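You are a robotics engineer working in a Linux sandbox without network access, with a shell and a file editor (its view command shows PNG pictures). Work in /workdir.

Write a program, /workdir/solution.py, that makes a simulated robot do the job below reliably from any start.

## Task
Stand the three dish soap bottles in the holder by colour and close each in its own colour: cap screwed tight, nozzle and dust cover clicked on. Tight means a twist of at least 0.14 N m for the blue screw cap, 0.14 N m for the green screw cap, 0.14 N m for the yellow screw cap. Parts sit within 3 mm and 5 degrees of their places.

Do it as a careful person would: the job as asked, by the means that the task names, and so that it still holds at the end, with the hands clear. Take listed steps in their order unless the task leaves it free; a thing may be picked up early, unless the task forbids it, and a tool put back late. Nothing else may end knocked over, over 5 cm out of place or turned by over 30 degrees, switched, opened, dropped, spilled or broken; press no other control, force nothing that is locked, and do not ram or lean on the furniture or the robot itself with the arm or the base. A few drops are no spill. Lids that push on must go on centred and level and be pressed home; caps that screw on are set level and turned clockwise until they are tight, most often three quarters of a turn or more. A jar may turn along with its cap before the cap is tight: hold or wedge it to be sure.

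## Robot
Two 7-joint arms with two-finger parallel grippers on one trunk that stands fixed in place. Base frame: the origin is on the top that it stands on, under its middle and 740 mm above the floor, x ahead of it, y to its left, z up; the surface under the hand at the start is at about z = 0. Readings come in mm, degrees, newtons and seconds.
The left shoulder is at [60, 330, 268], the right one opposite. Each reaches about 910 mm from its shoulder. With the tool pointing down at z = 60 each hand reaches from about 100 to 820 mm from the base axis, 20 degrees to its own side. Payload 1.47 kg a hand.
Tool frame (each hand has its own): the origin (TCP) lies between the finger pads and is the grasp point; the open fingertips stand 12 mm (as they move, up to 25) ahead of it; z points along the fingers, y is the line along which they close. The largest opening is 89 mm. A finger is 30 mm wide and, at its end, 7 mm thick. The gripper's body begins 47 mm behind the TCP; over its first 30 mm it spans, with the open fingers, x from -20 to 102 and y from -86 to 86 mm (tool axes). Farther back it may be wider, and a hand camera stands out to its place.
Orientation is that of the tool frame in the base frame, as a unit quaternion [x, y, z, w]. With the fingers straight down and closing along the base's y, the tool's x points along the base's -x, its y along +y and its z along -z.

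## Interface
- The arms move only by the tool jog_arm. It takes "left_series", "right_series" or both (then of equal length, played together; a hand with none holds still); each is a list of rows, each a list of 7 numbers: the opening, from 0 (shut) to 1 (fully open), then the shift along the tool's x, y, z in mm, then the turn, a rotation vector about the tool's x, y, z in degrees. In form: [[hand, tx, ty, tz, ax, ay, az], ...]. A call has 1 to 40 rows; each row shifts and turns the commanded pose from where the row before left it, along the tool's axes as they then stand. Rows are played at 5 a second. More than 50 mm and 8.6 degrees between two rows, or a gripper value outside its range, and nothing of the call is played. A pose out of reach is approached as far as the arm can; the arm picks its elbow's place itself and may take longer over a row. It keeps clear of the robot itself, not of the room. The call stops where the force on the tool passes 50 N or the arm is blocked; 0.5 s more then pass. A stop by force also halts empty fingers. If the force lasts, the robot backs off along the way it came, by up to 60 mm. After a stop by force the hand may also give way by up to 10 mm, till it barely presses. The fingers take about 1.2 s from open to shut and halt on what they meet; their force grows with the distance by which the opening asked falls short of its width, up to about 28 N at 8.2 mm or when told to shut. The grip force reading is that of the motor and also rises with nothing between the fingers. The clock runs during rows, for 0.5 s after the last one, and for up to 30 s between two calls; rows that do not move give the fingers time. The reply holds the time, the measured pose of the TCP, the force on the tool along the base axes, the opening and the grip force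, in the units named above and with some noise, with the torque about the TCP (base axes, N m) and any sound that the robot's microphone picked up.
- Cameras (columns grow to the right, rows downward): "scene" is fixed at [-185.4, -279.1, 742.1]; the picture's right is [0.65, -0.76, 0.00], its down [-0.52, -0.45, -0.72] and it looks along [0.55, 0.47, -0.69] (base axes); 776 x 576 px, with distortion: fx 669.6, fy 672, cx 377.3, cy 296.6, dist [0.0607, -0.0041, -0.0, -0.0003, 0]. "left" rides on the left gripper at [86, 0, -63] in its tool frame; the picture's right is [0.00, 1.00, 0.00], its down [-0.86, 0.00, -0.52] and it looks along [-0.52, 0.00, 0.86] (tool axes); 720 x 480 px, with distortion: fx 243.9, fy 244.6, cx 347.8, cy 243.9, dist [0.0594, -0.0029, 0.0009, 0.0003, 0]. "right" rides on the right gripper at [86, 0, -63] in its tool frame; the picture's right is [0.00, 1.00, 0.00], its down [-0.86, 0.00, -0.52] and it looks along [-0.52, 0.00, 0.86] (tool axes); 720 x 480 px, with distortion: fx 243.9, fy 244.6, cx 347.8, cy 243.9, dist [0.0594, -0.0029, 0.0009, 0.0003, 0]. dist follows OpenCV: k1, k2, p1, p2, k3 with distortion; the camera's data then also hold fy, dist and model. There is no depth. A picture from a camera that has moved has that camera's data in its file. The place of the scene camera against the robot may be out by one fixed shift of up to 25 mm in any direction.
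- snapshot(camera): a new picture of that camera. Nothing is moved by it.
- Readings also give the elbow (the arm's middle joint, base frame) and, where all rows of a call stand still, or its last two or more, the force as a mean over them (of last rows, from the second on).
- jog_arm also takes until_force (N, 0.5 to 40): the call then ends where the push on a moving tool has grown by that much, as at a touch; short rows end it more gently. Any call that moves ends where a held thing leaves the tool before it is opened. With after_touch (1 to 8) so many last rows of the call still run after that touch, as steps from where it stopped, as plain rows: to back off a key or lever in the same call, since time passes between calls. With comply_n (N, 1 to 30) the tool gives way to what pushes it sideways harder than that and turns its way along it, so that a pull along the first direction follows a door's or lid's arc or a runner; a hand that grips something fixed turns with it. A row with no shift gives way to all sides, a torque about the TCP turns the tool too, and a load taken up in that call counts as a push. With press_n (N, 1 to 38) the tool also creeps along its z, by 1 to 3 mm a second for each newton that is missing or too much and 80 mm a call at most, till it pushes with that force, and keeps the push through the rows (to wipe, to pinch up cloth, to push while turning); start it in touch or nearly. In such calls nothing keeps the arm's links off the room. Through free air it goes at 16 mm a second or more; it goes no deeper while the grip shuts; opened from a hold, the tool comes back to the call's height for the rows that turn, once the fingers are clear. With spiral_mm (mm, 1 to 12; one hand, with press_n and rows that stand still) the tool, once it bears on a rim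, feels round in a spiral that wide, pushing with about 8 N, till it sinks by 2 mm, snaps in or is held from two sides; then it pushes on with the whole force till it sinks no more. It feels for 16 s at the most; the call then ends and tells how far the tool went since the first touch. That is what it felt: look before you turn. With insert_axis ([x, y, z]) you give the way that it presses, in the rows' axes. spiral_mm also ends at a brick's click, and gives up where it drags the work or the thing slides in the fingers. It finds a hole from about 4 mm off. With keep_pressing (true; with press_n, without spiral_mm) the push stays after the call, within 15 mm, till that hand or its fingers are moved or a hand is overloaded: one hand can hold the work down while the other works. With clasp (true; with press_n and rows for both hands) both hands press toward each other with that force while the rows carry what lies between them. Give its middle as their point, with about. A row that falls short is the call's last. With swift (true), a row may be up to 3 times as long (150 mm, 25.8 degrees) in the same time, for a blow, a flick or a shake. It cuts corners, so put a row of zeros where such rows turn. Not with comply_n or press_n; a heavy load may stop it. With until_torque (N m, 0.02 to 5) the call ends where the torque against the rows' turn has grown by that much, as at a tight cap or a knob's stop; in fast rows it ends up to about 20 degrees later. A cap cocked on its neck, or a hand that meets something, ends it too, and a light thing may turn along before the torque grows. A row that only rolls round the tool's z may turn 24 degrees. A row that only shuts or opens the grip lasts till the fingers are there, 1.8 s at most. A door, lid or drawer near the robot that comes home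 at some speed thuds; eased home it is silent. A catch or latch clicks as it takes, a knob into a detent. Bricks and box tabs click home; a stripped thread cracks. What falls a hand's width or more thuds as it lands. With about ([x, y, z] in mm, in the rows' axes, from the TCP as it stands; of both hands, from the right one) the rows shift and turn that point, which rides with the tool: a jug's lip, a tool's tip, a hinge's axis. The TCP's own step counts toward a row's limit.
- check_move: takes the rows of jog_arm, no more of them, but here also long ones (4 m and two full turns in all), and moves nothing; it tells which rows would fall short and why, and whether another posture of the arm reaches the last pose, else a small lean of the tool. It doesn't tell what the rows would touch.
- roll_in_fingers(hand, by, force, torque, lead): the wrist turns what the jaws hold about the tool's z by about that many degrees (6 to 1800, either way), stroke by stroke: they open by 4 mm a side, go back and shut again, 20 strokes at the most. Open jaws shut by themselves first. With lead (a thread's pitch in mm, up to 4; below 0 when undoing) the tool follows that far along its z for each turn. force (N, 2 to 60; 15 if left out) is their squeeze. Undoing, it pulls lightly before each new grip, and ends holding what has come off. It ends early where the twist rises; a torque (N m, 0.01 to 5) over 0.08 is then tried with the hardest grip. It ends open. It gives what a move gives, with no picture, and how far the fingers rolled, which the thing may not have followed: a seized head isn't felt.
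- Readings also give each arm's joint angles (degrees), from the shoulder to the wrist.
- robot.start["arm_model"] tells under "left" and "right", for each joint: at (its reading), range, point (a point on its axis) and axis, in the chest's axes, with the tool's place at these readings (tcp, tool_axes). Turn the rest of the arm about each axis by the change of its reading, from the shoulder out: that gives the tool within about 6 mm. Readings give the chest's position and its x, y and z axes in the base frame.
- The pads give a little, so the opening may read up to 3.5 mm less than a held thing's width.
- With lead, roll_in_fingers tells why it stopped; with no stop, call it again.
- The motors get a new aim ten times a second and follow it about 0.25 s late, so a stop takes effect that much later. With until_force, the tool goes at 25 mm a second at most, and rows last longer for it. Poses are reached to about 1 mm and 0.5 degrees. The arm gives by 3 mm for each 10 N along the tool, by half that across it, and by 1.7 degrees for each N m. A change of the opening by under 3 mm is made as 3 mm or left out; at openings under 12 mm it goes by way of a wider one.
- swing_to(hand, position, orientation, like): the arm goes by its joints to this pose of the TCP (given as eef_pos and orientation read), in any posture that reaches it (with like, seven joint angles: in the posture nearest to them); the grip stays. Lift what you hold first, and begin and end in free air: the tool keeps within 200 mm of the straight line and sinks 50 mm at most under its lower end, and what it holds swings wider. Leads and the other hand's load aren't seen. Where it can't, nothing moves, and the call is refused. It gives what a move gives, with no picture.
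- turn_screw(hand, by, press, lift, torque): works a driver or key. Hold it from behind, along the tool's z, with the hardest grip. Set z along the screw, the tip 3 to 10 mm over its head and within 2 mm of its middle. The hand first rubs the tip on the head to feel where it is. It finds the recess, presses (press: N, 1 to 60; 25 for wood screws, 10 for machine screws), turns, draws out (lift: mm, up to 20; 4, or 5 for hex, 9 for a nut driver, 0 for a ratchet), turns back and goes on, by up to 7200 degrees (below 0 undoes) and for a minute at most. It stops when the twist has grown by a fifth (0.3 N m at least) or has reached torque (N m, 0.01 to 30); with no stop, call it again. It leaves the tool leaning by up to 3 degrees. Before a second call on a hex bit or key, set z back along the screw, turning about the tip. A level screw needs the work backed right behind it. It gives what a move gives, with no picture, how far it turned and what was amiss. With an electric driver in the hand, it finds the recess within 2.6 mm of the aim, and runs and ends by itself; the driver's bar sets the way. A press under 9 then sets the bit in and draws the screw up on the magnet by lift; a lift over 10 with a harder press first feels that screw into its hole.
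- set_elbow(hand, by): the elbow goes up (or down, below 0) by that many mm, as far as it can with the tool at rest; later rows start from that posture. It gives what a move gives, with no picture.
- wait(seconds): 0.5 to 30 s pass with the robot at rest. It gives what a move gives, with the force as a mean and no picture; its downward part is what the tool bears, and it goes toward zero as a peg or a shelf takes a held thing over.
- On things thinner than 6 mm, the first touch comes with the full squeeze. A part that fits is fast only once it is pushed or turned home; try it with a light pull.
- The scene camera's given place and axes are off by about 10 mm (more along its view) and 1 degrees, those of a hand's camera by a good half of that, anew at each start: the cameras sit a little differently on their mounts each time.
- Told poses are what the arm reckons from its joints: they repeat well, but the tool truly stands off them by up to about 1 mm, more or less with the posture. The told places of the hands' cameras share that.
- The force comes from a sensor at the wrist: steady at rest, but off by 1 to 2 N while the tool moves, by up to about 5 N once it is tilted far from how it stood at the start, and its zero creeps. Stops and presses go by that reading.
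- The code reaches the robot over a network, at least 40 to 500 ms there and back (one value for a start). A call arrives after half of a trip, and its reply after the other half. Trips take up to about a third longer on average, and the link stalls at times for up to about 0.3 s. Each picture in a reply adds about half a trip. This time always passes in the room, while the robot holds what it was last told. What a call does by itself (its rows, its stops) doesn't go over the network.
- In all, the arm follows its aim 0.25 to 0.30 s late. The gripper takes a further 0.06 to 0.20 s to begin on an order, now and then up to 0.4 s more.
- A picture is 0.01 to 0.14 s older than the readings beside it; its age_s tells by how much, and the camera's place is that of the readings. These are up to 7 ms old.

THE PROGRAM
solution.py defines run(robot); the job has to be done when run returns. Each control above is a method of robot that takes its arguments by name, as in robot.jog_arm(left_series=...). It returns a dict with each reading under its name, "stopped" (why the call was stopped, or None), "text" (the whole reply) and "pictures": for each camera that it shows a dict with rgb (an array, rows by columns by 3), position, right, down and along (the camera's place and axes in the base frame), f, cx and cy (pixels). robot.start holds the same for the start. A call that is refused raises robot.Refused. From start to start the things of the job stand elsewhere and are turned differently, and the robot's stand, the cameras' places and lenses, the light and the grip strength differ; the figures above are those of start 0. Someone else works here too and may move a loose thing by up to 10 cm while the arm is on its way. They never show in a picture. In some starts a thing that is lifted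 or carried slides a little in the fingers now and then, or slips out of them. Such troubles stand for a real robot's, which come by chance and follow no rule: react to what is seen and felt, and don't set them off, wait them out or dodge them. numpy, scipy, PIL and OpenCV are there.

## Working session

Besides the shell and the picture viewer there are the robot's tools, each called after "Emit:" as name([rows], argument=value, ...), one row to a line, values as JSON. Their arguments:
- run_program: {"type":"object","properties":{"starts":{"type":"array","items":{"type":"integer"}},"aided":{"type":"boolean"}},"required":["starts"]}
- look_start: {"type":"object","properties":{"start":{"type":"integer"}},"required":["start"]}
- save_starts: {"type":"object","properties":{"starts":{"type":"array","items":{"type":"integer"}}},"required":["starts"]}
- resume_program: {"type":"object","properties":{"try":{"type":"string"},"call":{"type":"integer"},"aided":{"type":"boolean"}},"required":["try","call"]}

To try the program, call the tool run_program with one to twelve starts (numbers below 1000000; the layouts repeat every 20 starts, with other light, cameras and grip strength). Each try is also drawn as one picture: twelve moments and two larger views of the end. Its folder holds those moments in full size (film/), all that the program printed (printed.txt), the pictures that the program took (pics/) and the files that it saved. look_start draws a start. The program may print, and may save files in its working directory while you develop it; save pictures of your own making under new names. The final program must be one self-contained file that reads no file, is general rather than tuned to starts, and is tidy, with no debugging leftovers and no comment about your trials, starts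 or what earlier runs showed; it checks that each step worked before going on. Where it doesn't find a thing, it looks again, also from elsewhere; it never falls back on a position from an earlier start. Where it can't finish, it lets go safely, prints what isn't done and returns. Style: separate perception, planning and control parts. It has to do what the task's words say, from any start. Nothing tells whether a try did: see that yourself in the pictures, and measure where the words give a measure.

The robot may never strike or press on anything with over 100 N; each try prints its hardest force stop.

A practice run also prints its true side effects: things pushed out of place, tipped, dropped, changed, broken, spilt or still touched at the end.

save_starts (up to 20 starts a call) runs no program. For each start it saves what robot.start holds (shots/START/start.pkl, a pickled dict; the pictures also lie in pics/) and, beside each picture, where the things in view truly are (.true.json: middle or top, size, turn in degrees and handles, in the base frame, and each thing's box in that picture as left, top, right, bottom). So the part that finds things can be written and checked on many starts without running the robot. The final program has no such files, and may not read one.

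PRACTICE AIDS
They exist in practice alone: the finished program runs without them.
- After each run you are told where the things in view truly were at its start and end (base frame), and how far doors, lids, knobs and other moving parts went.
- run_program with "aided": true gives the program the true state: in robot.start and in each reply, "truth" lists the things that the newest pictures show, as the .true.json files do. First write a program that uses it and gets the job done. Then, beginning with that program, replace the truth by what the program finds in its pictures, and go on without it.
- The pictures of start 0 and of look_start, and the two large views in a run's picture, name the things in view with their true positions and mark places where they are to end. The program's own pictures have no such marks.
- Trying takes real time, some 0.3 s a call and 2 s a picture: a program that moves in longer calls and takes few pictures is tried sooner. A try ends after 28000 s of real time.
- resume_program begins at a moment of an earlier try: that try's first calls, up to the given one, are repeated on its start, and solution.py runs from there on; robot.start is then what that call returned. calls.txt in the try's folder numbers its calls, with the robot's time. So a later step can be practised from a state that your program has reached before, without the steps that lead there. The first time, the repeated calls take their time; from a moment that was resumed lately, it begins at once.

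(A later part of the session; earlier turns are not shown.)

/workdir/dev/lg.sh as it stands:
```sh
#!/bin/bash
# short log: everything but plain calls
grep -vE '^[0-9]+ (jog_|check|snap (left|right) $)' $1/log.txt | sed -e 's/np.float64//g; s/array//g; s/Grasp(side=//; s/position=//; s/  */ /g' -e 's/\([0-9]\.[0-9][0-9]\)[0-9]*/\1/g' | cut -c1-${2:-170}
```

```bash
cd /workdir; cat > dev/rec.sh <<'EOF'
#!/bin/bash
# recovery log
for r in "$@"; do echo "--- $r"; dev/lg.sh $r 400 | grep -E "^(=====|DROPPED|put|SETBACK|real|search|inspect|marks|located|confirm|grasp|held)|stopped|heard" | sed -e 's/[()]//g; s/, opening=[0-9.]*//; s/pose=Pose//; s/clearance=/gap /; s/cost=/c /; s/yaw=/y/; s/lean=/l/; s/F \[.*\] \[\x27/ \[\x27/' | awk '/^=====/{if(bad)printf "%s",buf; buf="";bad=0} {buf=buf $0 "\n"} /SETBACK|search|inspect/{bad=1} END{if(bad)printf "%s",buf}' | cut -c1-${W:-150}; done
EOF
chmod +x dev/rec.sh; dev/rec.sh runs/024_start4
```

```text
--- runs/024_start4
===== blue bottle
grasp 'right', [ 428.1, -147.5, 108. ], y267.21, l0, gap 73.33, c 0.62
confirm bottle blue sight 1.00 share 1.00 [ 428.1 -147.5 69. ] [0.1 1.1 0. ] turned 1.0
confirm bottle blue sight 1.00 share 1.00 [ 428.1 -147.5 69. ] [-0.2 0.8 0. ] turned 1.0
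held [ -0.1 0. 107.5] 36.16 36.1
DROPPED 'bottle', 'blue' row 3 [ 408.7 -148. 172. ]
SETBACK blue bottle it slipped out of the fingers
===== blue bottle
search 2.64 [ 351.4, -154.3, 18. ], [1. , 0.1, 0. ]
marks [0. 0. 0.]
marks [100. 100. 100.]
located 'bottle', 'blue' [ 324.1 -156.6 18. ] tilt 90 dir -175 true [322.0, -157.0, 18.0], 90, -85.0
grasp 'left', [ 308.5, -157.9, 28.9], y4.69, l-30, gap 14.16, c 24.07
confirm bottle blue sight 1.00 share 1.00 [ 324.1 -156.6 18. ] [ 2.1 -1.6 0. ] turned 0.3
confirm bottle blue sight 1.00 share 0.02 [ 324.1 -156.6 18. ] [ -0.1 -15.8 0. ] turned 14.4
SETBACK blue bottle it isn't where it was
===== blue bottle
search 5.34 [ 351.1, -154.7, 18. ], [1. , 0.1, 0. ]
marks [0. 0. 0. 0. 0. 0.]
marks [100. 100. 100. 100. 100. 100.]
located 'bottle', 'blue' [ 324.5 -157.1 18. ] tilt 90 dir -175 true [322.0, -157.0, 18.0], 90, -85.0
grasp 'left', [ 308.9, -158.4, 28.9], y4.80, l-30, gap 14.63, c 23.74
confirm bottle blue sight 1.00 share 1.00 [ 324.5 -157.1 18. ] [ 2.6 -1. 0. ] turned 0.2
confirm bottle blue sight 1.00 share 0.27 [ 324.5 -157.1 18. ] [-88.5 0.4 0. ] turned 8.3
SETBACK blue bottle it isn't where it was
===== blue bottle
search 6.88 [ 349.7, -155.2, 18. ], [1. , 0.1, 0. ]
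marks [0. 0. 0. 0. 0. 0. 0. 0.]
marks [100. 100. 100. 100. 100. 100. 100. 100.]
grasp 'left', [ 310.1, -158.6, 28.9], y4.63, l-30, gap 14.83, c 23.50
confirm bottle blue sight 1.00 share 1.00 [ 325.7 -157.3 18. ] [ 1.4 -0.8 0. ] turned 0.1
confirm bottle blue sight 0.96 share 0.13 [ 325.7 -157.3 18. ] [-90.3 -7.6 0. ] turned 3.4
SETBACK blue bottle it isn't where it was
===== blue bottle
search 9.56 [ 349.3, -154.9, 18. ], [1. , 0.1, 0. ]
marks [0. 0. 0. 0. 0. 0. 0. 0. 0. 0. 0.]
marks [100. 100. 100. 100. 100. 100. 100. 100. 100. 100. 100.]
located 'bottle', 'blue' [ 324.5 -157.2 18. ] tilt 90 dir -175 true [322.0, -157.0, 18.0], 90, -85.0
grasp 'left', [ 308.9, -158.6, 28.9], y4.93, l-30, gap 14.71, c 23.78
confirm bottle blue sight 1.00 share 1.00 [ 324.5 -157.2 18. ] [ 2.9 -0.8 0. ] turned 0.4
confirm bottle blue sight 1.00 share 0.10 [ 324.5 -157.2 18. ] [135.2 -0. 0. ] turned 56.5
SETBACK blue bottle it isn't where it was
===== blue bottle
search 9.31 [ 349.7, -155.1, 18. ], [1. , 0.1, 0. ]
marks [0. 0. 0. 0. 0. 0. 0. 0. 0. 0. 0.]
marks [100. 100. 100. 100. 100. 100. 100. 100. 100. 100. 100.]
located 'bottle', 'blue' [ 324.8 -157.3 18. ] tilt 90 dir -175 true [322.0, -157.0, 18.0], 90, -85.0
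grasp 'left', [ 309.2, -158.6, 28.9], y4.69, l-30, gap 14.81, c 23.55
confirm bottle blue sight 1.00 share 1.00 [ 324.8 -157.3 18. ] [ 1.5 -0.8 0. ] turned 0.2
confirm bottle blue sight 0.93 share 0.26 [ 324.8 -157.3 18. ] [-88.3 -14.5 0. ] turned 5.3
SETBACK blue bottle it isn't where it was
===== yellow bottle
grasp 'left', [419.8, 355.7, 108. ], y197.31, l0, gap 100.0, c 9.49
confirm bottle yellow sight 1.00 share 1.00 [419.8 355.7 69. ] [0.9 0.7 0. ] turned 3.5
confirm bottle yellow sight 1.00 share 1.00 [419.8 355.7 69. ] [0.6 1.1 0. ] turned 5.2
held [ -0. 0. 107.5] 36.47 36.1
DROPPED 'bottle', 'yellow' row 3 [419.6 355.6 205.4]
SETBACK yellow bottle it slipped out of the fingers
===== yellow bottle
search 1.76 [421. , 356.6, 69. ], [0., 0., 1.]
located 'bottle', 'yellow' [421. 356.6 69. ] tilt 0 dir 0 true [419.0, 356.0, 69.0], 0, 16.0
grasp 'left', [421. , 356.6, 108. ], y196.63, l0, gap 100.0, c 10.02
confirm bottle yellow sight 1.00 share 1.00 [421. 356.6 69. ] [0.4 1. 0. ] turned 3.6
confirm bottle yellow sight 1.00 share 1.00 [421. 356.6 69. ] [ 1.1 -0.1 0. ] turned 0.1
held [ -0. 0. 107.6] 36.03 36.1
===== green screw cap
grasp 'right', [ 329.5, -167.1, 29.3], y210, l0, gap 30.85, c 0.70
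confirm cap green sight 1.00 share 0.00 [ 329.5 -167.1 18. ] [0. 0. 0.] turned 0.0
SETBACK green screw cap it isn't where it was
===== green screw cap
search 1.93 [ 225.9, -195.1, 18. ], [0., 0., 1.]
grasp 'right', [ 244.7, -162.7, 75. ], y240, l0, gap 52.39, c 5.22
grasp 'right', [ 183.1, -153.1, 120. ], y-44.46, l0, gap 92.75, c 8.18
inspect 2.0 [ 226., -196., 18.], [0., 0., 1.]
located 'cap', 'green' [ 225.9 -196. 18. ] tilt 0 dir 0 true [227.0, -196.0, 18.0], 0, 17.0
grasp 'left', [ 225.9, -196. , 29.3], y110, l0, gap 94.28, c 2.67
confirm cap green sight 1.00 share 1.00 [ 225.9 -196. 18. ] [ 1.2 -0.5 0. ] turned 0.0
confirm cap green sight 1.00 share 0.99 [ 227.1 -196.5 18. ] [0.3 0. 0. ] turned 0.0
held [-0. 0. 29.3] 30.99 31.1
DROPPED 'cap', 'green' row 4 [ 243. -195.9 156.6]
SETBACK green screw cap it slipped out of the fingers
===== green screw cap
search 3.37 [ 236. , -193.3, 18. ], [0., 0., 1.]
grasp 'right', [ 254.8, -160.9, 75. ], y240, l0, gap 49.51, c 5.11
grasp 'right', [ 209.4, -166.9, 75. ], y-44.82, l0, gap 52.40, c 6.25
inspect 1.77 [ 234.2, -194.1, 18. ], [0., 0., 1.]
located 'cap', 'green' [ 234.2 -194.1 18. ] tilt 0 dir 0 true [235.0, -194.0, 18.0], 0, 15.0
grasp 'left', [ 234.2, -194.1, 29.3], y110, l0, gap 91.31, c 2.61
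confirm cap green sight 1.00 share 1.00 [ 234.2 -194.1 18. ] [ 1.5 -0.5 0. ] turned 0.0
confirm cap green sight 1.00 share 0.98 [ 235.7 -194.6 18. ] [-0.2 0.2 0. ] turned 0.0
held [-0.3 0. 29.2] 30.99 30.8
362 roll l 720.6 {'by': 720, 'force': 25, 'lead': 3, 'torque': 0.2} [390.5, 50.3, 159.4] yaw139.0  ['fingers rolled: 542.0', 'strokes: 6', 'stopped: t
===== yellow screw cap
grasp 'left', [333.2, 215.3, 29.3], y140, l0, gap 32.33, c 0.86
confirm cap yellow sight 1.00 share 1.00 [333.2 215.3 18. ] [ 1.4 -0.6 0. ] turned 0.0
confirm cap yellow sight 1.00 share 0.94 [334.6 214.7 18. ] [-0.2 -0.3 0. ] turned 0.0
held [ 0.1 0. 29.5] 30.89 31.1
DROPPED 'cap', 'yellow' row 10 [350.3 146.1 220.5]
SETBACK yellow screw cap it slipped out of the fingers
===== yellow screw cap
search 2.06 [267.3, 205.5, 18. ], [0., 0., 1.]
grasp 'left', [299.8, 186.8, 75. ], y150, l0, gap 33.46, c 4.82
grasp 'left', [257.8, 169.3, 75. ], y435.34, l0, gap 38.20, c 5.48
inspect 2.0 [267. , 204.9, 18. ], [0., 0., 1.]
located 'cap', 'yellow' [267. 204.9 18. ] tilt 0 dir 0 true [266.0, 205.0, 18.0], 0, 61.0
grasp 'left', [267. , 204.9, 29.3], y160, l0, gap 18.89, c 1.64
confirm cap yellow sight 1.00 share 1.00 [267. 204.9 18. ] [-0.2 0.2 0. ] turned 0.0
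confirm cap yellow sight 1.00 share 0.98 [266.7 205.1 18. ] [ 0.1 -0.5 0. ] turned 0.0
held [ 0. 0. 29.5] 31.03 30.8
411 roll l 850.6 {'by': 720, 'force': 25, 'lead': 3, 'torque': 0.2} [389.6, -34.4, 160.2] yaw140.1  ['fingers rolled: 526.0', 'strokes: 6', 'stopped: 
===== yellow nozzle
grasp 'left', [324.5, 13.4, 28.7], y0, l0, gap 9.07, c 11.71
confirm nozzle yellow sight 1.00 share 0.88 [324.5 13.4 8.5] [ 0.8 -0.9 0. ] turned 0.0
SETBACK yellow nozzle the fingers met something
===== yellow nozzle
grasp 'left', [292.8, -6.3, 75. ], y30, l0, gap 23.86, c 4.83
grasp 'right', [282.6, 54.7, 120. ], y315.33, l0, gap 43.20, c 6.94
inspect 1.24 [325.2, 12.7, 8.5], [0., 0., 1.]
marks []
marks [11.]
grasp 'right', [325.2, 12.7, 28.7], y0, l0, gap 9.41, c 11.00
confirm nozzle yellow sight 1.00 share 0.98 [325.2 12.7 8.5] [-1.4 0.9 0. ] turned 0.0
SETBACK yellow nozzle the fingers met something
===== yellow nozzle
grasp 'right', [291.3, 32.4, 75. ], y330, l0, gap 26.26, c 4.86
grasp 'left', [282. , -29.4, 120. ], y45.79, l0, gap 39.97, c 6.82
inspect 1.09 [324.3, 12.9, 8.5], [0., 0., 1.]
marks []
marks [14. 11.]
located 'nozzle', 'yellow' [324.2 12.9 8.5] tilt 0 dir 0 true [325.0, 13.0, 9.0], 0, 15.0
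grasp 'left', [324.2, 12.9, 28.7], y0, l0, gap 9.54, c 10.70
confirm nozzle yellow sight 1.00 share 0.94 [324.2 12.9 8.5] [ 1.1 -0.5 0. ] turned 0.0
confirm nozzle yellow sight 1.00 share 0.86 [325.3 12.4 8.5] [-0.1 -0.4 0. ] turned 0.0
held [ 0.6 0. 29.9] 17.03 17.1
DROPPED 'nozzle', 'yellow' row 6 [325.4 12.3 201.5]
SETBACK yellow nozzle it slipped out of the fingers
===== yellow nozzle
search 2.0 [351.8, 58.5, 8.5], [0., 0., 1.]
grasp 'left', [314.3, 58.5, 75. ], y0, l0, gap 23.38, c 5.59
grasp 'left', [335.5, 116.2, 120. ], y285.80, l0, gap 36.09, c 8.10
inspect 0.0 None
search 0.58 [622.5, 23.4, 8.5], [0., 0., 1.]
search 0.67 [621.8, 67.5, 8.5], [0., 0., 1.]
search 0.58 [555.9, 33.1, 8.5], [0., 0., 1.]
search 0.67 [555.8, 33.2, 8.5], [0., 0., 1.]
SETBACK yellow nozzle it is nowhere in sight
===== green dust cover
located 'cover', 'green' [254. 3.3 12.5] tilt 0 dir 0 true [254.0, 3.0, 13.0], 0, 31.0
grasp 'right', [254. , 3.3, 32.1], y230, l0, gap 31.00, c 0.27
confirm cover green sight 1.00 share 0.94 [254. 3.3 12.5] [-0.8 0.8 0. ] turned 0.0
confirm cover green sight 1.00 share 0.96 [253.2 4.1 12.5] [ 0.1 -0.1 0. ] turned 0.0
held [ 0.3 0. 32. ] 25.90 25.2
DROPPED 'cover', 'green' row 3 [253.5 3.6 135.1]
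SETBACK green dust cover it slipped out of the fingers
===== green dust cover
search 2.46 [266.2, -9.3, 13. ], [ 0.7, -0.7, 0. ]
grasp 'right', [266.2, 28.2, 75. ], y270, l0, gap 20.44, c 4.17
grasp 'right', [229.9, 0.2, 75. ], y-14.72, l0, gap 52.94, c 4.99
inspect 1.94 [266.2, -9.4, 13. ], [-0.7, 0.7, 0. ]
grasp 'right', [310.6, -49.7, 120. ], y137.72, l0, gap 14.76, c 8.29
grasp 'right', [251.8, 25.2, 75. ], y292.72, l0, gap 35.06, c 4.30
marks [3.]
marks [10. 35.]
grasp 'right', [271.7, -14.5, 30.6], y137.20, l-15, gap 8.16, c 44.08
confirm cover green sight 1.00 share 1.00 [266.4 -9.5 13. ] [-0.1 -0.6 0. ] turned 1.3
confirm cover green sight 1.00 share 0.97 [266.3 -10.2 13. ] [0.2 0.1 0. ] turned 1.0
held [-14.7 0. 22.2] 26.04 25.2
put 0 Pose[257. , -2.4, 27.2], y150, l60.0 strain 18
grasp 'right', [251.4, 23.5, 75. ], y300, l0, gap 37.72, c 4.36
grasp 'right', [233.9, -18.8, 75. ], y15.26, l0, gap 48.98, c 5.68
inspect 1.85 [264.1, -6.7, 12.5], [0., 0., 1.]
marks []
marks [1. 0.]
grasp 'right', [264.2, -6.7, 32.1], y230, l0, gap 20.61, c 0.27
confirm cover green sight 1.00 share 0.96 [264.2 -6.7 12.5] [1.1 0.1 0. ] turned 0.0
confirm cover green sight 1.00 share 0.96 [265.2 -6.6 12.5] [ 0. -0.3 0. ] turned 0.0
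held [-0.3 0. 32.3] 25.96 25.2
```

```bash
cd /workdir; ls; wc -l src/*.py dev/*; cat build.sh; cat src/a_head.py
```

```text
__pycache__
build.sh
dev
pics
runs
shots
solution.py
src
start0
tmp
tools_mont.py
   197 src/a_head.py
   406 src/b_perception.py
   312 src/c_planning.py
   168 src/d_arm.py
   408 src/e_job.py
    38 dev/ba.py
    35 dev/cam.py
   110 dev/core.py
    61 dev/debug.py
    22 dev/drop_job.py
    40 dev/lay_job.py
     3 dev/lg.sh
    40 dev/lib0.py
    53 dev/lib1.py
    18 dev/lying.py
    12 dev/near.py
    21 dev/near_job.py
    42 dev/off.py
    36 dev/reach_job.py
     3 dev/rec.sh
    14 dev/survey_job.py
    18 dev/t1.py
    35 dev/t2.py
     9 dev/t3.py
     2 dev/taps.sh
    15 dev/util.py
  2118 total
#!/bin/bash
cd /workdir
if [ "$1" = final ]; then cat src/[a-e]_*.py | grep -v '# dev$' > solution.py; else cat src/[a-e]_*.py dev/debug.py > solution.py; fi
python3 -m py_compile solution.py && wc -l solution.py
"""Stand three dish soap bottles in their holder and close each with cap, nozzle and dust cover.

Lengths are in mm, angles in degrees, forces in N, and places in the robot's base frame.
"""
from collections import Counter, namedtuple
from contextlib import suppress
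from functools import cache, cached_property
from itertools import permutations, product

import cv2
import numpy as np
from scipy.optimize import least_squares
from scipy.spatial import cKDTree
from scipy.spatial.transform import Rotation


# ---------------------------------------------------------------------------------------------
# Shapes of the things and of the robot
# ---------------------------------------------------------------------------------------------

def turn(axis, degrees):
    """The rotation about the y or z axis."""
    cos, sin = np.cos(np.radians(degrees)), np.sin(np.radians(degrees))
    if axis == "y":
        return np.array([[cos, 0, sin], [0, 1, 0], [-sin, 0, cos]])
    return np.array([[cos, -sin, 0], [sin, cos, 0], [0, 0, 1]])


def unit(vector):
    return vector / max(np.linalg.norm(vector), 1e-9)


def arccos(cosine):
    return np.degrees(np.arccos(np.clip(cosine, -1, 1)))


def bearing(vector):
    return np.degrees(np.arctan2(vector[1], vector[0]))


def wrap(degrees, period=360.0):
    return (degrees + period / 2) % period - period / 2


def block(xs, ys, zs):
    return np.stack(np.meshgrid(xs, ys, zs, indexing="ij"), -1).reshape(-1, 3).astype(float)


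def disc(radius):
    square = block(*[np.linspace(-radius, radius, 11)] * 2, [0])
    return square[np.linalg.norm(square, axis=1) <= radius]


def rings(*profile, stretch=1.0, squareness=2.0):
    """Points of a body made of level rings, each given as (radius, height)."""
    angles = np.linspace(0, 2 * np.pi, 32, endpoint=False)
    ring = np.stack([np.cos(angles), np.sin(angles)], 1)
    ring = np.sign(ring) * np.abs(ring) ** (2 / squareness) * [stretch, 1]
    return np.concatenate([np.c_[r * ring, np.full(len(ring), z)] for r, z in profile])


def column(radius, low, high, **form):
    return rings(*[(radius, z) for z in np.linspace(low, high, int((high - low) / 10) + 2)], **form)


COLOURS = ("blue", "green", "yellow")
SIDES = {"left": 1, "right": -1}

# The parts in the order of assembly. Over a part's foot, "side" is the height of its straight side
# and "grip" that at which the pads hold it. "play" is how much wider the fingers open for it, "seat"
# the height of its foot when fitted, "settles" the tilt from which it drops onto its foot, and "lies"
# the tilts at which it rests when fallen.
Part = namedtuple("Part", "name width height side grip play seat settles lies")
PARTS = {
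    "bottle": Part("bottle", 36, 138, 105, 96, 26, 8, 6, (90,)),
    "cap": Part("screw cap", 31, 36, 18, 17, 18, 130, 35, (90, 121)),
    "nozzle": Part("nozzle", 17, 17, 17, 16, 18, 152, 24, (90,)),
    "cover": Part("dust cover", 26, 25, 25, 19.5, 18, 149, 22, (90,)),
}
POCKET_PITCH = 84.5

# The coloured part of each thing as convex pieces, with the origin under its middle.
SHAPES = {
    "holder": [block((-30, 30), (-125, 125), (1.3, 40)), block((-30, 30), (-140, 140), (1.3, 8))],
    "bottle": [rings((16.3, 3), (17.0, 6), (17.0, 100), stretch=1.59, squareness=4.5)],
    "cap": [rings((15.2, 0.6), (15.2, 18)), rings((11, 10), (11, 21.5)),
            rings((5.1, 10), (5.1, 35.5))],
    "nozzle": [rings((8.3, 0.6), (8.3, 17))],
    "cover": [rings((12.2, 0.2), (12.2, 24.4))],
}

# Points all over each thing, which the hand has to keep clear of.
BODIES = {
    "holder": np.r_[block(np.linspace(-30, 30, 11), np.linspace(-125, 125, 41), (0, 13, 27, 40)),
                    block(np.linspace(-30, 30, 11), (-140, -132, 132, 140), (0, 10))],
    "bottle": np.r_[column(18, 0, 112, stretch=1.56, squareness=4.5), column(14, 120, 138)],
    "cap": np.r_[column(15.5, 0, 18), column(11, 21, 22), column(5, 28, 36)],
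    "nozzle": column(8.5, 0, 17),
    "cover": column(13, 0, 25),
}

# What tells the ends of a part apart: the shade in an open foot, or the white label under a bottle's
# neck. "faces" holds the points and the outward normal of each patch, "least" the least strength that
# counts, and "length" that of the coloured part.
Mark = namedtuple("Mark", "faces least length")
MARKS = {
    "bottle": Mark([(block(np.linspace(-16, 16, 9), [18 * s], np.linspace(66, 88, 12)), (0, s, 0))
                    for s in (-1, 1)], 0.4, 113),
    "nozzle": Mark([(disc(6.8), (0, 0, -1))], 0.33, 17),
    "cover": Mark([(disc(9.5), (0, 0, -1))], 0.07, 25),
}

SHOULDERS = {side: np.array([60.0, 330.0 * sign, 268.0]) for side, sign in SIDES.items()}
UPPER_ARM, FOREARM, WRIST_OFFSET, HAND_LENGTH = 297.7, 351.2, 76.0, 247.0
# The angles by which the axes of the links' own joints miss the elbow.
UPPER_ARM_CRANK, FOREARM_CRANK = 10.15, 12.75
COLUMN_RADIUS, FOREARM_RADIUS, WRIST_RADIUS = 70, 55, 85
FULL_OPENING = 88.8
WRIST_BLOCKS = [((-38, 38), (-52, 52), (-150, -77)), ((-46, 46), (-46, 46), (-330, -150)),
                ((20, 108), (-25, 25), (-150, -47))]


def tip_reach(opening):
    """How far the fingertips stand ahead of the TCP; the fingers swing on 55 mm links."""
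    return np.sqrt(55.0 ** 2 - (opening / 2 - 9.0) ** 2) - 30.3


def hand_blocks(opening):
    """The gripper's front and its fingers as boxes (x, y and z ranges) in the tool frame."""
    tip, half = tip_reach(opening), opening / 2
    blocks = [((-22, 22), (-50, 50), (-150, -47))]
    for s in (-1, 1):
        blocks += [((-15, 15), (s * half, s * (half + 8)), (tip - 62, tip)),
                   ((-15, 15), (s * half, s * (half + 14)), (tip - 62, tip - 20)),
                   ((-18, 18), (s * half, s * (half + 26)), (-80, tip - 45)),
                   ((-18, 18), (s * half, s * (half + 42)), (-110, -47))]
    return blocks


def tool_axes(yaw, lean=0.0):
    """Fingers down; at yaw 0 the camera is on the robot's side, and a lean over 0 raises it."""
    return turn("z", yaw) @ np.diag([-1.0, 1.0, -1.0]) @ turn("y", lean)


class Thing:
    def __init__(self, kind, colour, position, axes=np.eye(3)):
        self.kind, self.colour = kind, colour
        self.position, self.axes = np.array(position, float), axes

    @property
    def name(self):
        return self.kind, self.colour

    @property
    def yaw(self):
        return np.degrees(np.arctan2(-self.axes[0, 1], self.axes[1, 1]))

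    @property
    def is_upright(self):
        return self.axes[2, 2] > 0.9

    @property
    def middle(self):
        return self.place((0, 0, PARTS[self.kind].height / 2))

    @property
    def is_round(self):
        return self.kind != "bottle" and abs(self.axes[2, 2]) > 0.9

    def place(self, points):
        return np.asarray(points, float) @ self.axes.T + self.position

    def pieces(self):
        return [self.place(piece) for piece in SHAPES[self.kind]]

    def body(self):
        return self.place(BODIES[self.kind])

    def carried(self, position=np.zeros(3), axes=np.eye(3)):
        """This thing, given in a frame with that pose, in the outer frame."""
        return Thing(self.kind, self.colour, position + axes @ self.position, axes @ self.axes)

    def relative_to(self, position, axes):
        return self.carried(-axes.T @ position, axes.T)


def resting(kind, colour, spot, axes=np.eye(3)):
    """A thing that rests on the table with these axes and its middle over that spot."""
    thing = Thing(kind, colour, (0, 0, 0), axes)
    thing.position = np.r_[spot[:2] - thing.middle[:2], -thing.body()[:, 2].min()]
    return thing


def is_apart(thing, others, distance=12):
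    """Whether the thing's middle is at least that far from those of the other parts."""
    return all(other.kind == "holder" or np.linalg.norm(thing.middle - other.middle) > distance
               for other in others)
```

```bash
cd /workdir; cat src/b_perception.py
```

```text
# ---------------------------------------------------------------------------------------------
# Perception
# ---------------------------------------------------------------------------------------------

HUES = {"wood": (8, 35), "yellow": (33, 70), "green": (90, 165), "blue": (185, 250)}
TINTS = {"wood": (1, 0, -1), "yellow": (0.4, 0.6, -1), "green": (-0.6, 1, -0.4), "blue": (-1, 0, 1)}
BOTTLE_SHOULDER = 92


class Camera:
    """A hand camera: its told place on the tool, and the error of that place once measured."""

    def __init__(self, picture, hand_position, hand_axes):
        position, axes = told_pose(picture)
        self.offset = hand_axes.T @ (position - hand_position)
        self.axes = hand_axes.T @ axes
        self.correct(np.zeros(6))

    def correct(self, error):
        self.error = np.array(error, float)
        self.twist = Rotation.from_rotvec(error[3:], degrees=True).as_matrix()


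def told_pose(picture):
    u, _, vt = np.linalg.svd(np.stack([picture[k] for k in ("right", "down", "along")], 1))
    return np.array(picture["position"], float), u @ vt


def sample(image, pixels, mode=cv2.INTER_LINEAR):
    pixels = np.asarray(pixels, np.float32)
    if not pixels.size:
        return np.zeros(pixels.shape[:-1], image.dtype)
    return cv2.remap(image, pixels[..., 0], pixels[..., 1], mode)


class View:
    """One picture of a hand camera, with the geometry to measure in it."""

    def __init__(self, picture, camera, opening):
        self.rgb, self.camera, self.opening = picture["rgb"], camera, opening
        self.told_position, self.told_axes = told_pose(picture)
        self.tool_axes = self.told_axes @ camera.axes.T
        self.tool_position = self.told_position - self.tool_axes @ camera.offset
        self.focal = np.array([picture["f"], picture.get("fy", picture["f"])])
        self.centre = np.array([picture["cx"], picture["cy"]])
        self.lens = np.array(picture.get("dist", np.zeros(5)), float)
        self.size = np.array(self.rgb.shape[1::-1])
        self.tint, self.purity, self.mask = map(cache, (self.tint, self.purity, self.mask))

    @property
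    def position(self):
        return self.told_position + self.told_axes @ self.camera.error[:3]

    @property
    def axes(self):
        return self.told_axes @ self.camera.twist

    def pinhole(self, points):
        local = (np.asarray(points, float) - self.position) @ self.axes
        return local[..., :2] / np.maximum(local[..., 2:], 1.0)

    def distort(self, flat):
        x, y = flat[..., 0], flat[..., 1]
        k1, k2, p1, p2, k3 = self.lens
        r2 = np.minimum(x * x + y * y, 9.0)
        gain = 1 + r2 * (k1 + r2 * (k2 + r2 * k3))
        return np.stack([x * gain + 2 * p1 * x * y + p2 * (r2 + 2 * x * x),
                         y * gain + 2 * p2 * x * y + p1 * (r2 + 2 * y * y)], -1)

    def project(self, points):
        return self.distort(self.pinhole(points)) * self.focal + self.centre

    def on_level(self, pixels, height):
        """Where the rays through these pixels meet a level plane."""
        wanted = (np.asarray(pixels, float) - self.centre) / self.focal
        flat = wanted.copy()
        for _ in range(12):
            flat += 0.8 * (wanted - self.distort(flat))
        rays = np.concatenate([flat, np.ones_like(flat[..., :1])], -1) @ self.axes.T
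        return self.position + rays * (height - self.position[2]) / np.minimum(rays[..., 2:], -1e-3)

    def shows(self, points, border=4):
        """Which points lie in the picture and not behind the hand."""
        pixels = self.project(points)
        clear = ((pixels > border) & (pixels < self.size - 1 - border)).all(-1)
        eye = (self.position - self.tool_position) @ self.tool_axes
        rays = (points - self.position) @ self.tool_axes + 1e-9
        for ranges in hand_blocks(self.opening):
            low, high = (np.array(ranges, float).T - eye)[:, None] / rays.reshape(-1, 3)
            enter, leave = np.minimum(low, high).max(1), np.maximum(low, high).min(1)
            clear &= ((enter > leave) | (enter > 1) | (leave < 0)).reshape(clear.shape)
        return clear

    @cached_property
    def balanced(self):
        """The picture with its commonest grey, that of the table, scaled to one."""
        image = cv2.GaussianBlur(self.rgb.astype(np.float32), (0, 0), 0.7)
        spots = image[:self.size[1] * 2 // 3:4, ::4].reshape(-1, 3)
        high, low = spots.max(1), spots.min(1)
        grey = spots[(high - low < 0.3 * high) & (high > 30)]
        return image / np.median(grey if len(grey) else spots + 1, 0)

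    @cached_property
    def hsv(self):
        return cv2.split(cv2.cvtColor(self.balanced, cv2.COLOR_RGB2HSV))

    def tint(self, colour):
        return self.balanced @ np.array(TINTS[colour], np.float32)

    def purity(self, colour):
        """The saturation where the hue is about that colour's, and zero elsewhere."""
        hue, saturation, value = self.hsv
        low, high = HUES[colour]
        return saturation * value / (value + 0.1) * ((hue > low) & (hue < high))

    def mask(self, colour):
        return (self.purity(colour) > 0.27).astype(np.uint8)


def outline(view, thing):
    """Points on a thing's silhouette (in its own frame), their pixels and outward normals."""
    pieces = thing.pieces()
    flats = [(view.pinhole(piece) * view.focal).astype(np.float32) for piece in pieces]
    hulls = [cv2.convexHull(flat, returnPoints=False)[:, 0] for flat in flats]
    points, tangents = [], []
    for k, (corners, flat, hull) in enumerate(zip(SHAPES[thing.kind], flats, hulls)):
        following = np.roll(hull, -1)
        run = np.r_[0, np.cumsum(np.linalg.norm(flat[following] - flat[hull], axis=1))]
        count = int(np.clip(run[-1] / 2, 24, 300))
        at = (np.arange(count) + 0.5) * run[-1] / count
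        edge = np.clip(np.searchsorted(run, at) - 1, 0, len(hull) - 1)
        share = ((at - run[edge]) / np.maximum(run[edge + 1] - run[edge], 1e-9))[:, None]
        a, b = hull[edge], following[edge]
        spots = flat[a] + (flat[b] - flat[a]) * share
        outside = np.ones(count, bool)
        for m in set(range(len(pieces))) - {k}:
            polygon = flats[m][hulls[m]]
            normals = right_normals(np.roll(polygon, -1, 0) - polygon)
            beyond = (spots @ normals.T - (polygon * normals).sum(1)).max(1)
            outside &= beyond > (-0.01 if k < m else 0.3)
        points.append((corners[a] + (corners[b] - corners[a]) * share)[outside])
        tangents.append((corners[b] - corners[a])[outside])
    points, tangents = np.concatenate(points), np.concatenate(tangents)
    vivid = points[:, 2] < BOTTLE_SHOULDER
    points, tangents = points[vivid], tangents[vivid]
    pixels = view.project(thing.place(points))
    return points, pixels, right_normals(view.project(thing.place(points + tangents / 1e3)) - pixels)


def right_normals(steps):
    lengths = np.maximum(np.linalg.norm(steps, axis=1, keepdims=True), 1e-12)
    return steps[:, ::-1] * [1, -1] / lengths


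def colour_edges(view, colour, pixels, normals, reach):
    """How far along each normal the colour ends, and whether it does so within reach."""
    steps = np.arange(-reach - 3.5, reach + 3.6, 0.5)
    lines = pixels[:, None] + normals[:, None] * steps[:, None]
    tint, purity = sample(view.tint(colour), lines), sample(view.purity(colour), lines)
    drop = tint[:, :-4] + tint[:, 1:-3] - tint[:, 3:-1] - tint[:, 4:]
    before, here, after = drop[:, 3:-5], drop[:, 4:-4], drop[:, 5:-3]
    inner, outer = np.maximum(purity[:, :-12], purity[:, 2:-10]), purity[:, 12:]
    valid = (inner > 0.17) & (outer < 0.62 * inner) & (here >= np.maximum(before, after))
    steps = steps[6:-6]
    best = np.arange(len(pixels)), np.argmax(here * valid * (1 - np.abs(steps) / (2 * reach + 4)), 1)
    before, here, after = before[best], here[best], after[best]
    shift = steps[best[1]] + 0.25 * (before - after) / np.minimum(before - 2 * here + after, -1e-6)
    return shift, valid[best] & (here > 0.05)


def fit_outline(views, thing, guess, spread, apply, reaches):
    """Adjusts the values that apply() sets until the thing's outline lies on its colour edges."""
    values = guess = np.array(guess, float)
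    for reach in reaches:
        apply(values)
        targets = []
        for view in views:
            points, pixels, normals = outline(view, thing)
            shift, found = colour_edges(view, thing.colour, pixels, normals, reach)
            found &= view.shows(thing.place(points))
            targets.append((view, points[found], normals[found],
                            ((pixels * normals).sum(1) + shift)[found]))

        def misfit(trial):
            apply(trial)
            gaps = [(view.project(thing.place(points)) * normals).sum(1) - edge
                    for view, points, normals, edge in targets]
            return np.concatenate(gaps + [(trial - guess) / spread])

        values = least_squares(misfit, values, loss="cauchy", f_scale=max(0.4, reach / 4),
                               x_scale="jac", max_nfev=8).x
    apply(values)


def agreement(view, thing):
    """The share of the thing's outline that is in sight, and of that the share on a colour edge."""
    points, pixels, normals = outline(view, thing)
    in_sight = view.shows(thing.place(points))
    shift, found = colour_edges(view, thing.colour, pixels, normals, 3)
    matches = found & in_sight & (np.abs(shift) < (2.5 if thing.kind == "bottle" else 1.3))
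    return in_sight.sum() / max(len(points), 1), matches.sum() / max(in_sight.sum(), 1)


def find_holder(view):
    """A rough pose of the holder, from matching its top face in a picture seen from above."""
    cell = 2.5
    xs, ys = np.arange(100, 700, cell), np.arange(-400, 400, cell)
    wood = view.tint("wood") * view.mask("wood")
    u, v = np.meshgrid(*[np.arange(-60, 61) * cell] * 2, indexing="ij")
    best = (0.0, None)
    for height in (20, 40, 60):
        top = sample(wood, view.project(block(xs, ys, [height]).reshape(len(xs), len(ys), 3)))
        for yaw in range(-90, 90, 3):
            cos, sin = np.cos(np.radians(yaw)), np.sin(np.radians(yaw))
            across, along = np.abs(u * cos + v * sin), np.abs(v * cos - u * sin)
            face = (across < 30) & (along < 125)
            pockets = (across < 20) & (along < 120) & (np.abs(wrap(along, 84.0)) < 30)
            pattern = (face - 0.75 * pockets).astype(np.float32)
            scores = cv2.matchTemplate(top, pattern, cv2.TM_CCOEFF_NORMED)
            scores *= cv2.boxFilter(top, -1, (21, 21))[60:-60, 60:-60] > 0.05
            _, score, _, (j, i) = cv2.minMaxLoc(scores)
            if score > best[0]:
                best = (score, Thing("holder", "wood", (xs[i + 60], ys[j + 60], 0),
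                                     turn("z", yaw)))
    return best[1] if best[0] > 0.5 else None


def calibrate(camera, views, holder):
    """Finds the camera's true place on the tool together with the holder's pose."""
    def apply(values):
        holder.position[:2], holder.axes = values[:2], turn("z", values[2])
        camera.correct(values[3:])

    guess = np.r_[holder.position[:2], holder.yaw, camera.error]
    fit_outline(views, holder, guess, [30, 30, 10, 8, 8, 15, 1, 1, 1], apply, (18, 12, 8, 4, 2, 2))
    return np.median([agreement(view, holder)[1] for view in views])


def refine(views, thing, reaches=(6, 3, 2), spread=10.0):
    """Slides a thing level (and turns it, unless it is round) onto its colour edges."""
    middle, start = thing.middle, thing.carried(-thing.middle)

    def apply(values):
        moved = start.carried(middle + [values[0], values[1], 0],
                              turn("z", 0 if thing.is_round else values[2]))
        thing.position, thing.axes = moved.position, moved.axes

    fit_outline(views, thing, np.zeros(3), [spread, spread, 30], apply, reaches)
    return thing


def contrast(view, thing):
    """How much more of the thing's colour lies just inside its silhouette than just outside."""
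    corners = view.project(np.concatenate(thing.pieces())).astype(np.float32)
    hull = cv2.convexHull(corners)[:, 0]
    if (hull.min(0) < 0).any() or (hull.max(0) > view.size).any():
        return 0.0
    run = np.r_[0, np.cumsum(np.linalg.norm(np.roll(hull, -1, 0) - hull, axis=1))]
    at = np.linspace(0, run[-1], 40, endpoint=False)
    rim = np.stack([np.interp(at, run, np.r_[column, column[0]]) for column in hull.T], 1)
    middle = rim.mean(0)
    inside, outside = sample(view.mask(thing.colour), middle + (rim - middle) * [[[0.7]], [[1.3]]],
                             cv2.INTER_NEAREST).mean(1)
    return inside - outside


def ways_to_rest(kind, fallen):
    """The axes with which a thing can stand, and if it may have fallen, lie on the table."""
    spins = (0, 90) if kind == "bottle" else (0,)
    rests = [turn("z", yaw) for yaw in (range(0, 180, 30) if kind == "bottle" else (0,))]
    if fallen:
        rests += [turn("z", yaw) @ turn("y", tilt) @ turn("z", spin) for yaw, tilt, spin in product(
            range(0, 180 if kind in MARKS else 360, 30), PARTS[kind].lies, spins)]
    return rests


def patches(view, colour):
    """The middle and the area of each patch of that colour, in pixels."""
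    for contour in cv2.findContours(view.mask(colour), cv2.RETR_EXTERNAL, cv2.CHAIN_APPROX_NONE)[0]:
        moments = cv2.moments(cv2.convexHull(contour))
        if moments["m00"] >= 20:
            yield np.array([moments["m10"], moments["m01"]]) / moments["m00"], moments["m00"]


def candidates(view, kind, colour, fallen):
    """Things of that kind on the table that would be as large as a patch of that colour."""
    found = list(patches(view, colour))
    for axes in ways_to_rest(kind, fallen):
        model = resting(kind, colour, np.zeros(2), axes)
        middle = model.place((0, 0, 0.45 * np.concatenate(SHAPES[kind])[:, 2].max()))
        for pixel, area in found:
            thing = model.carried(view.on_level(pixel, middle[2]) - middle)
            corners = view.project(np.concatenate(thing.pieces())).astype(np.float32)
            ratio = area / max(cv2.contourArea(cv2.convexHull(corners)), 1)
            if 0.5 < ratio < 1.7 and np.linalg.norm(thing.position) < 800:
                yield thing


def alike(thing, other, distance):
    """Whether two guesses put a thing at the same place and in much the same attitude."""
    return (np.linalg.norm(thing.middle - other.middle) < distance
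            and thing.axes[:, 2] @ other.axes[:, 2] > 0.87
            and abs(thing.axes[2, 0] - other.axes[2, 0]) < 0.5)


def evidence(views, thing):
    """Adds up, over the views, how well the thing's outline is seen."""
    scores = [agreement(view, thing) for view in views]
    return sum(max(0.0, 2 * share - 1) for in_sight, share in scores if in_sight > 0.6)


def find_thing(views, name, allowed=lambda thing: True, fallen=False):
    """The best match for a thing at an allowed place on the table, as (evidence, thing)."""
    (kind, colour), guesses = name, []
    for view in views:
        guesses += [thing for thing in candidates(view, kind, colour, fallen)
                    if allowed(thing) and not any(alike(thing, other, 2) for other in guesses)]
    guesses.sort(key=lambda thing: -sum(max(0, contrast(view, thing)) ** 2 for view in views))
    tried = []
    for thing in guesses:
        if len(tried) < (8 if fallen else 3) and not any(alike(thing, other, 15) for other in tried):
            tried.append(refine(views, thing, (10, 6, 3, 2) if kind == "bottle" else (4, 3, 2)))
    return max(((evidence(views, thing), thing) for thing in tried if allowed(thing)),
               key=lambda entry: entry[0], default=(0.0, None))


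def mark_strength(views, thing):
    """How white a bottle's label looks, or how shaded an open foot, in the views that face it."""
    mark, strengths = MARKS[thing.kind], []
    for view, (points, normal) in product(views, mark.faces):
        points = thing.place(points)
        if (unit(view.position - points.mean(0)) @ thing.axes @ normal > 0.45
                and view.shows(points).all() and agreement(view, thing)[1] > 0.6):
            value, tint, purity = (sample(image, view.project(points[None]))[0] for image in (
                view.hsv[2], view.tint(thing.colour), view.purity(thing.colour)))
            shade = 1 - np.percentile(value, 15) / np.median(value[tint >= np.percentile(tint, 75)])
            strengths.append(np.mean(purity < 0.2) if thing.kind == "bottle" else shade)
    log("marks", np.round(100 * np.array(strengths)))  # dev
    return np.mean(strengths or mark.least)


def right_way_round(views, thing):
    """The thing as it is or end over end, where its outline doesn't tell which."""
    if thing.kind not in MARKS or thing.kind == "bottle" and thing.is_upright:
        return thing
    flipped = Thing(*thing.name, thing.place((0, 0, MARKS[thing.kind].length)),
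                    thing.axes @ turn("y", 180))
    return max(thing, refine(views, flipped), key=lambda each: mark_strength(views, each))


def read_labels(views, holder):
    """The place of each colour's pocket along the holder, from the labels on its sides."""
    places = POCKET_PITCH * np.array([-1, 0, 1])
    amounts = {}
    for colour, place in product(COLOURS, places):
        amounts[colour, place] = 0.0
        for view, side in product(views, (-30, 30)):
            label = holder.place(block([side], place + np.arange(-24, 25, 2), np.arange(10, 36, 2)))
            if side * (view.position - label[0]) @ holder.axes[:, 0] > 0:
                amounts[colour, place] += sample(view.mask(colour), view.project(label[None])).mean()
    return dict(max((list(zip(COLOURS, order)) for order in permutations(places)),
                    key=lambda pairs: sum(np.sqrt(amounts[pair]) for pair in pairs)))


def not_table(view):
    """Which pixels differ from the bare table, in tone or by an edge."""
    red, green, blue = cv2.split(cv2.GaussianBlur(np.log(view.balanced + 0.02), (0, 0), 1.0))
    tone = np.dstack([(red + green + blue) / 0.8, (red - blue) / 0.06,
                      (green - (red + blue) / 2) / 0.06])
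    u, v = np.meshgrid(np.linspace(-1, 1, view.size[0]), np.linspace(-1, 1, view.size[1]))
    terms = np.dstack([np.ones_like(u), u, v, u * u, u * v, v * v])
    spots = block(np.arange(100, 450, 5), np.arange(-350, 350, 5), [0])
    columns, rows = view.project(spots[view.shows(spots)]).astype(int).T
    known, tones = terms[rows, columns], tone[rows, columns]
    smooth = np.r_[[np.median(tones, 0)], np.zeros((5, 3))]
    for _ in range(4):
        near = np.abs(tones - known @ smooth).max(1) < 1
        smooth = np.linalg.solve(known[near].T @ known[near] + np.diag([1.0] + [20] * 5),
                                 known[near].T @ tones[near])
    edges = cv2.morphologyEx(tone[..., 0], cv2.MORPH_GRADIENT, np.ones((5, 5))) > 0.33
    differs = (edges | (np.abs(tone - terms @ smooth).max(2) > 1)).astype(np.uint8)
    return cv2.morphologyEx(differs, cv2.MORPH_CLOSE, np.ones((9, 9)))


def find_clutter(views, things):
    """Spots of the table that are covered by something other than the given things."""
    spots = block(np.arange(-60, 700, 8), np.arange(-520, 520, 8), [12])
    covered, seen = np.zeros((2, len(spots)))
    for view in views:
        hidden = np.zeros(view.size[::-1], np.uint8)
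        for thing in things:
            hull = cv2.convexHull(view.project(thing.body()).astype(np.int32))
            cv2.fillConvexPoly(hidden, hull, 1)
        pixels = view.project(spots[None])
        hidden = sample(cv2.dilate(hidden, np.ones((13, 13))), pixels, cv2.INTER_NEAREST)[0]
        in_sight = view.shows(spots) & (hidden == 0)
        seen += in_sight
        covered += in_sight & (sample(not_table(view), pixels, cv2.INTER_NEAREST)[0] > 0)
    spots = spots[covered > 0.75 * seen, :2]
    for thing in things:
        body = thing.body()
        shadow = 16 + 0.1 * body[:, 2].max()
        spots = spots[cKDTree(body[:, :2]).query(spots)[0] > shadow]
    return spots[cKDTree(spots).query_ball_point(spots, 17, return_length=True) > 3]
```

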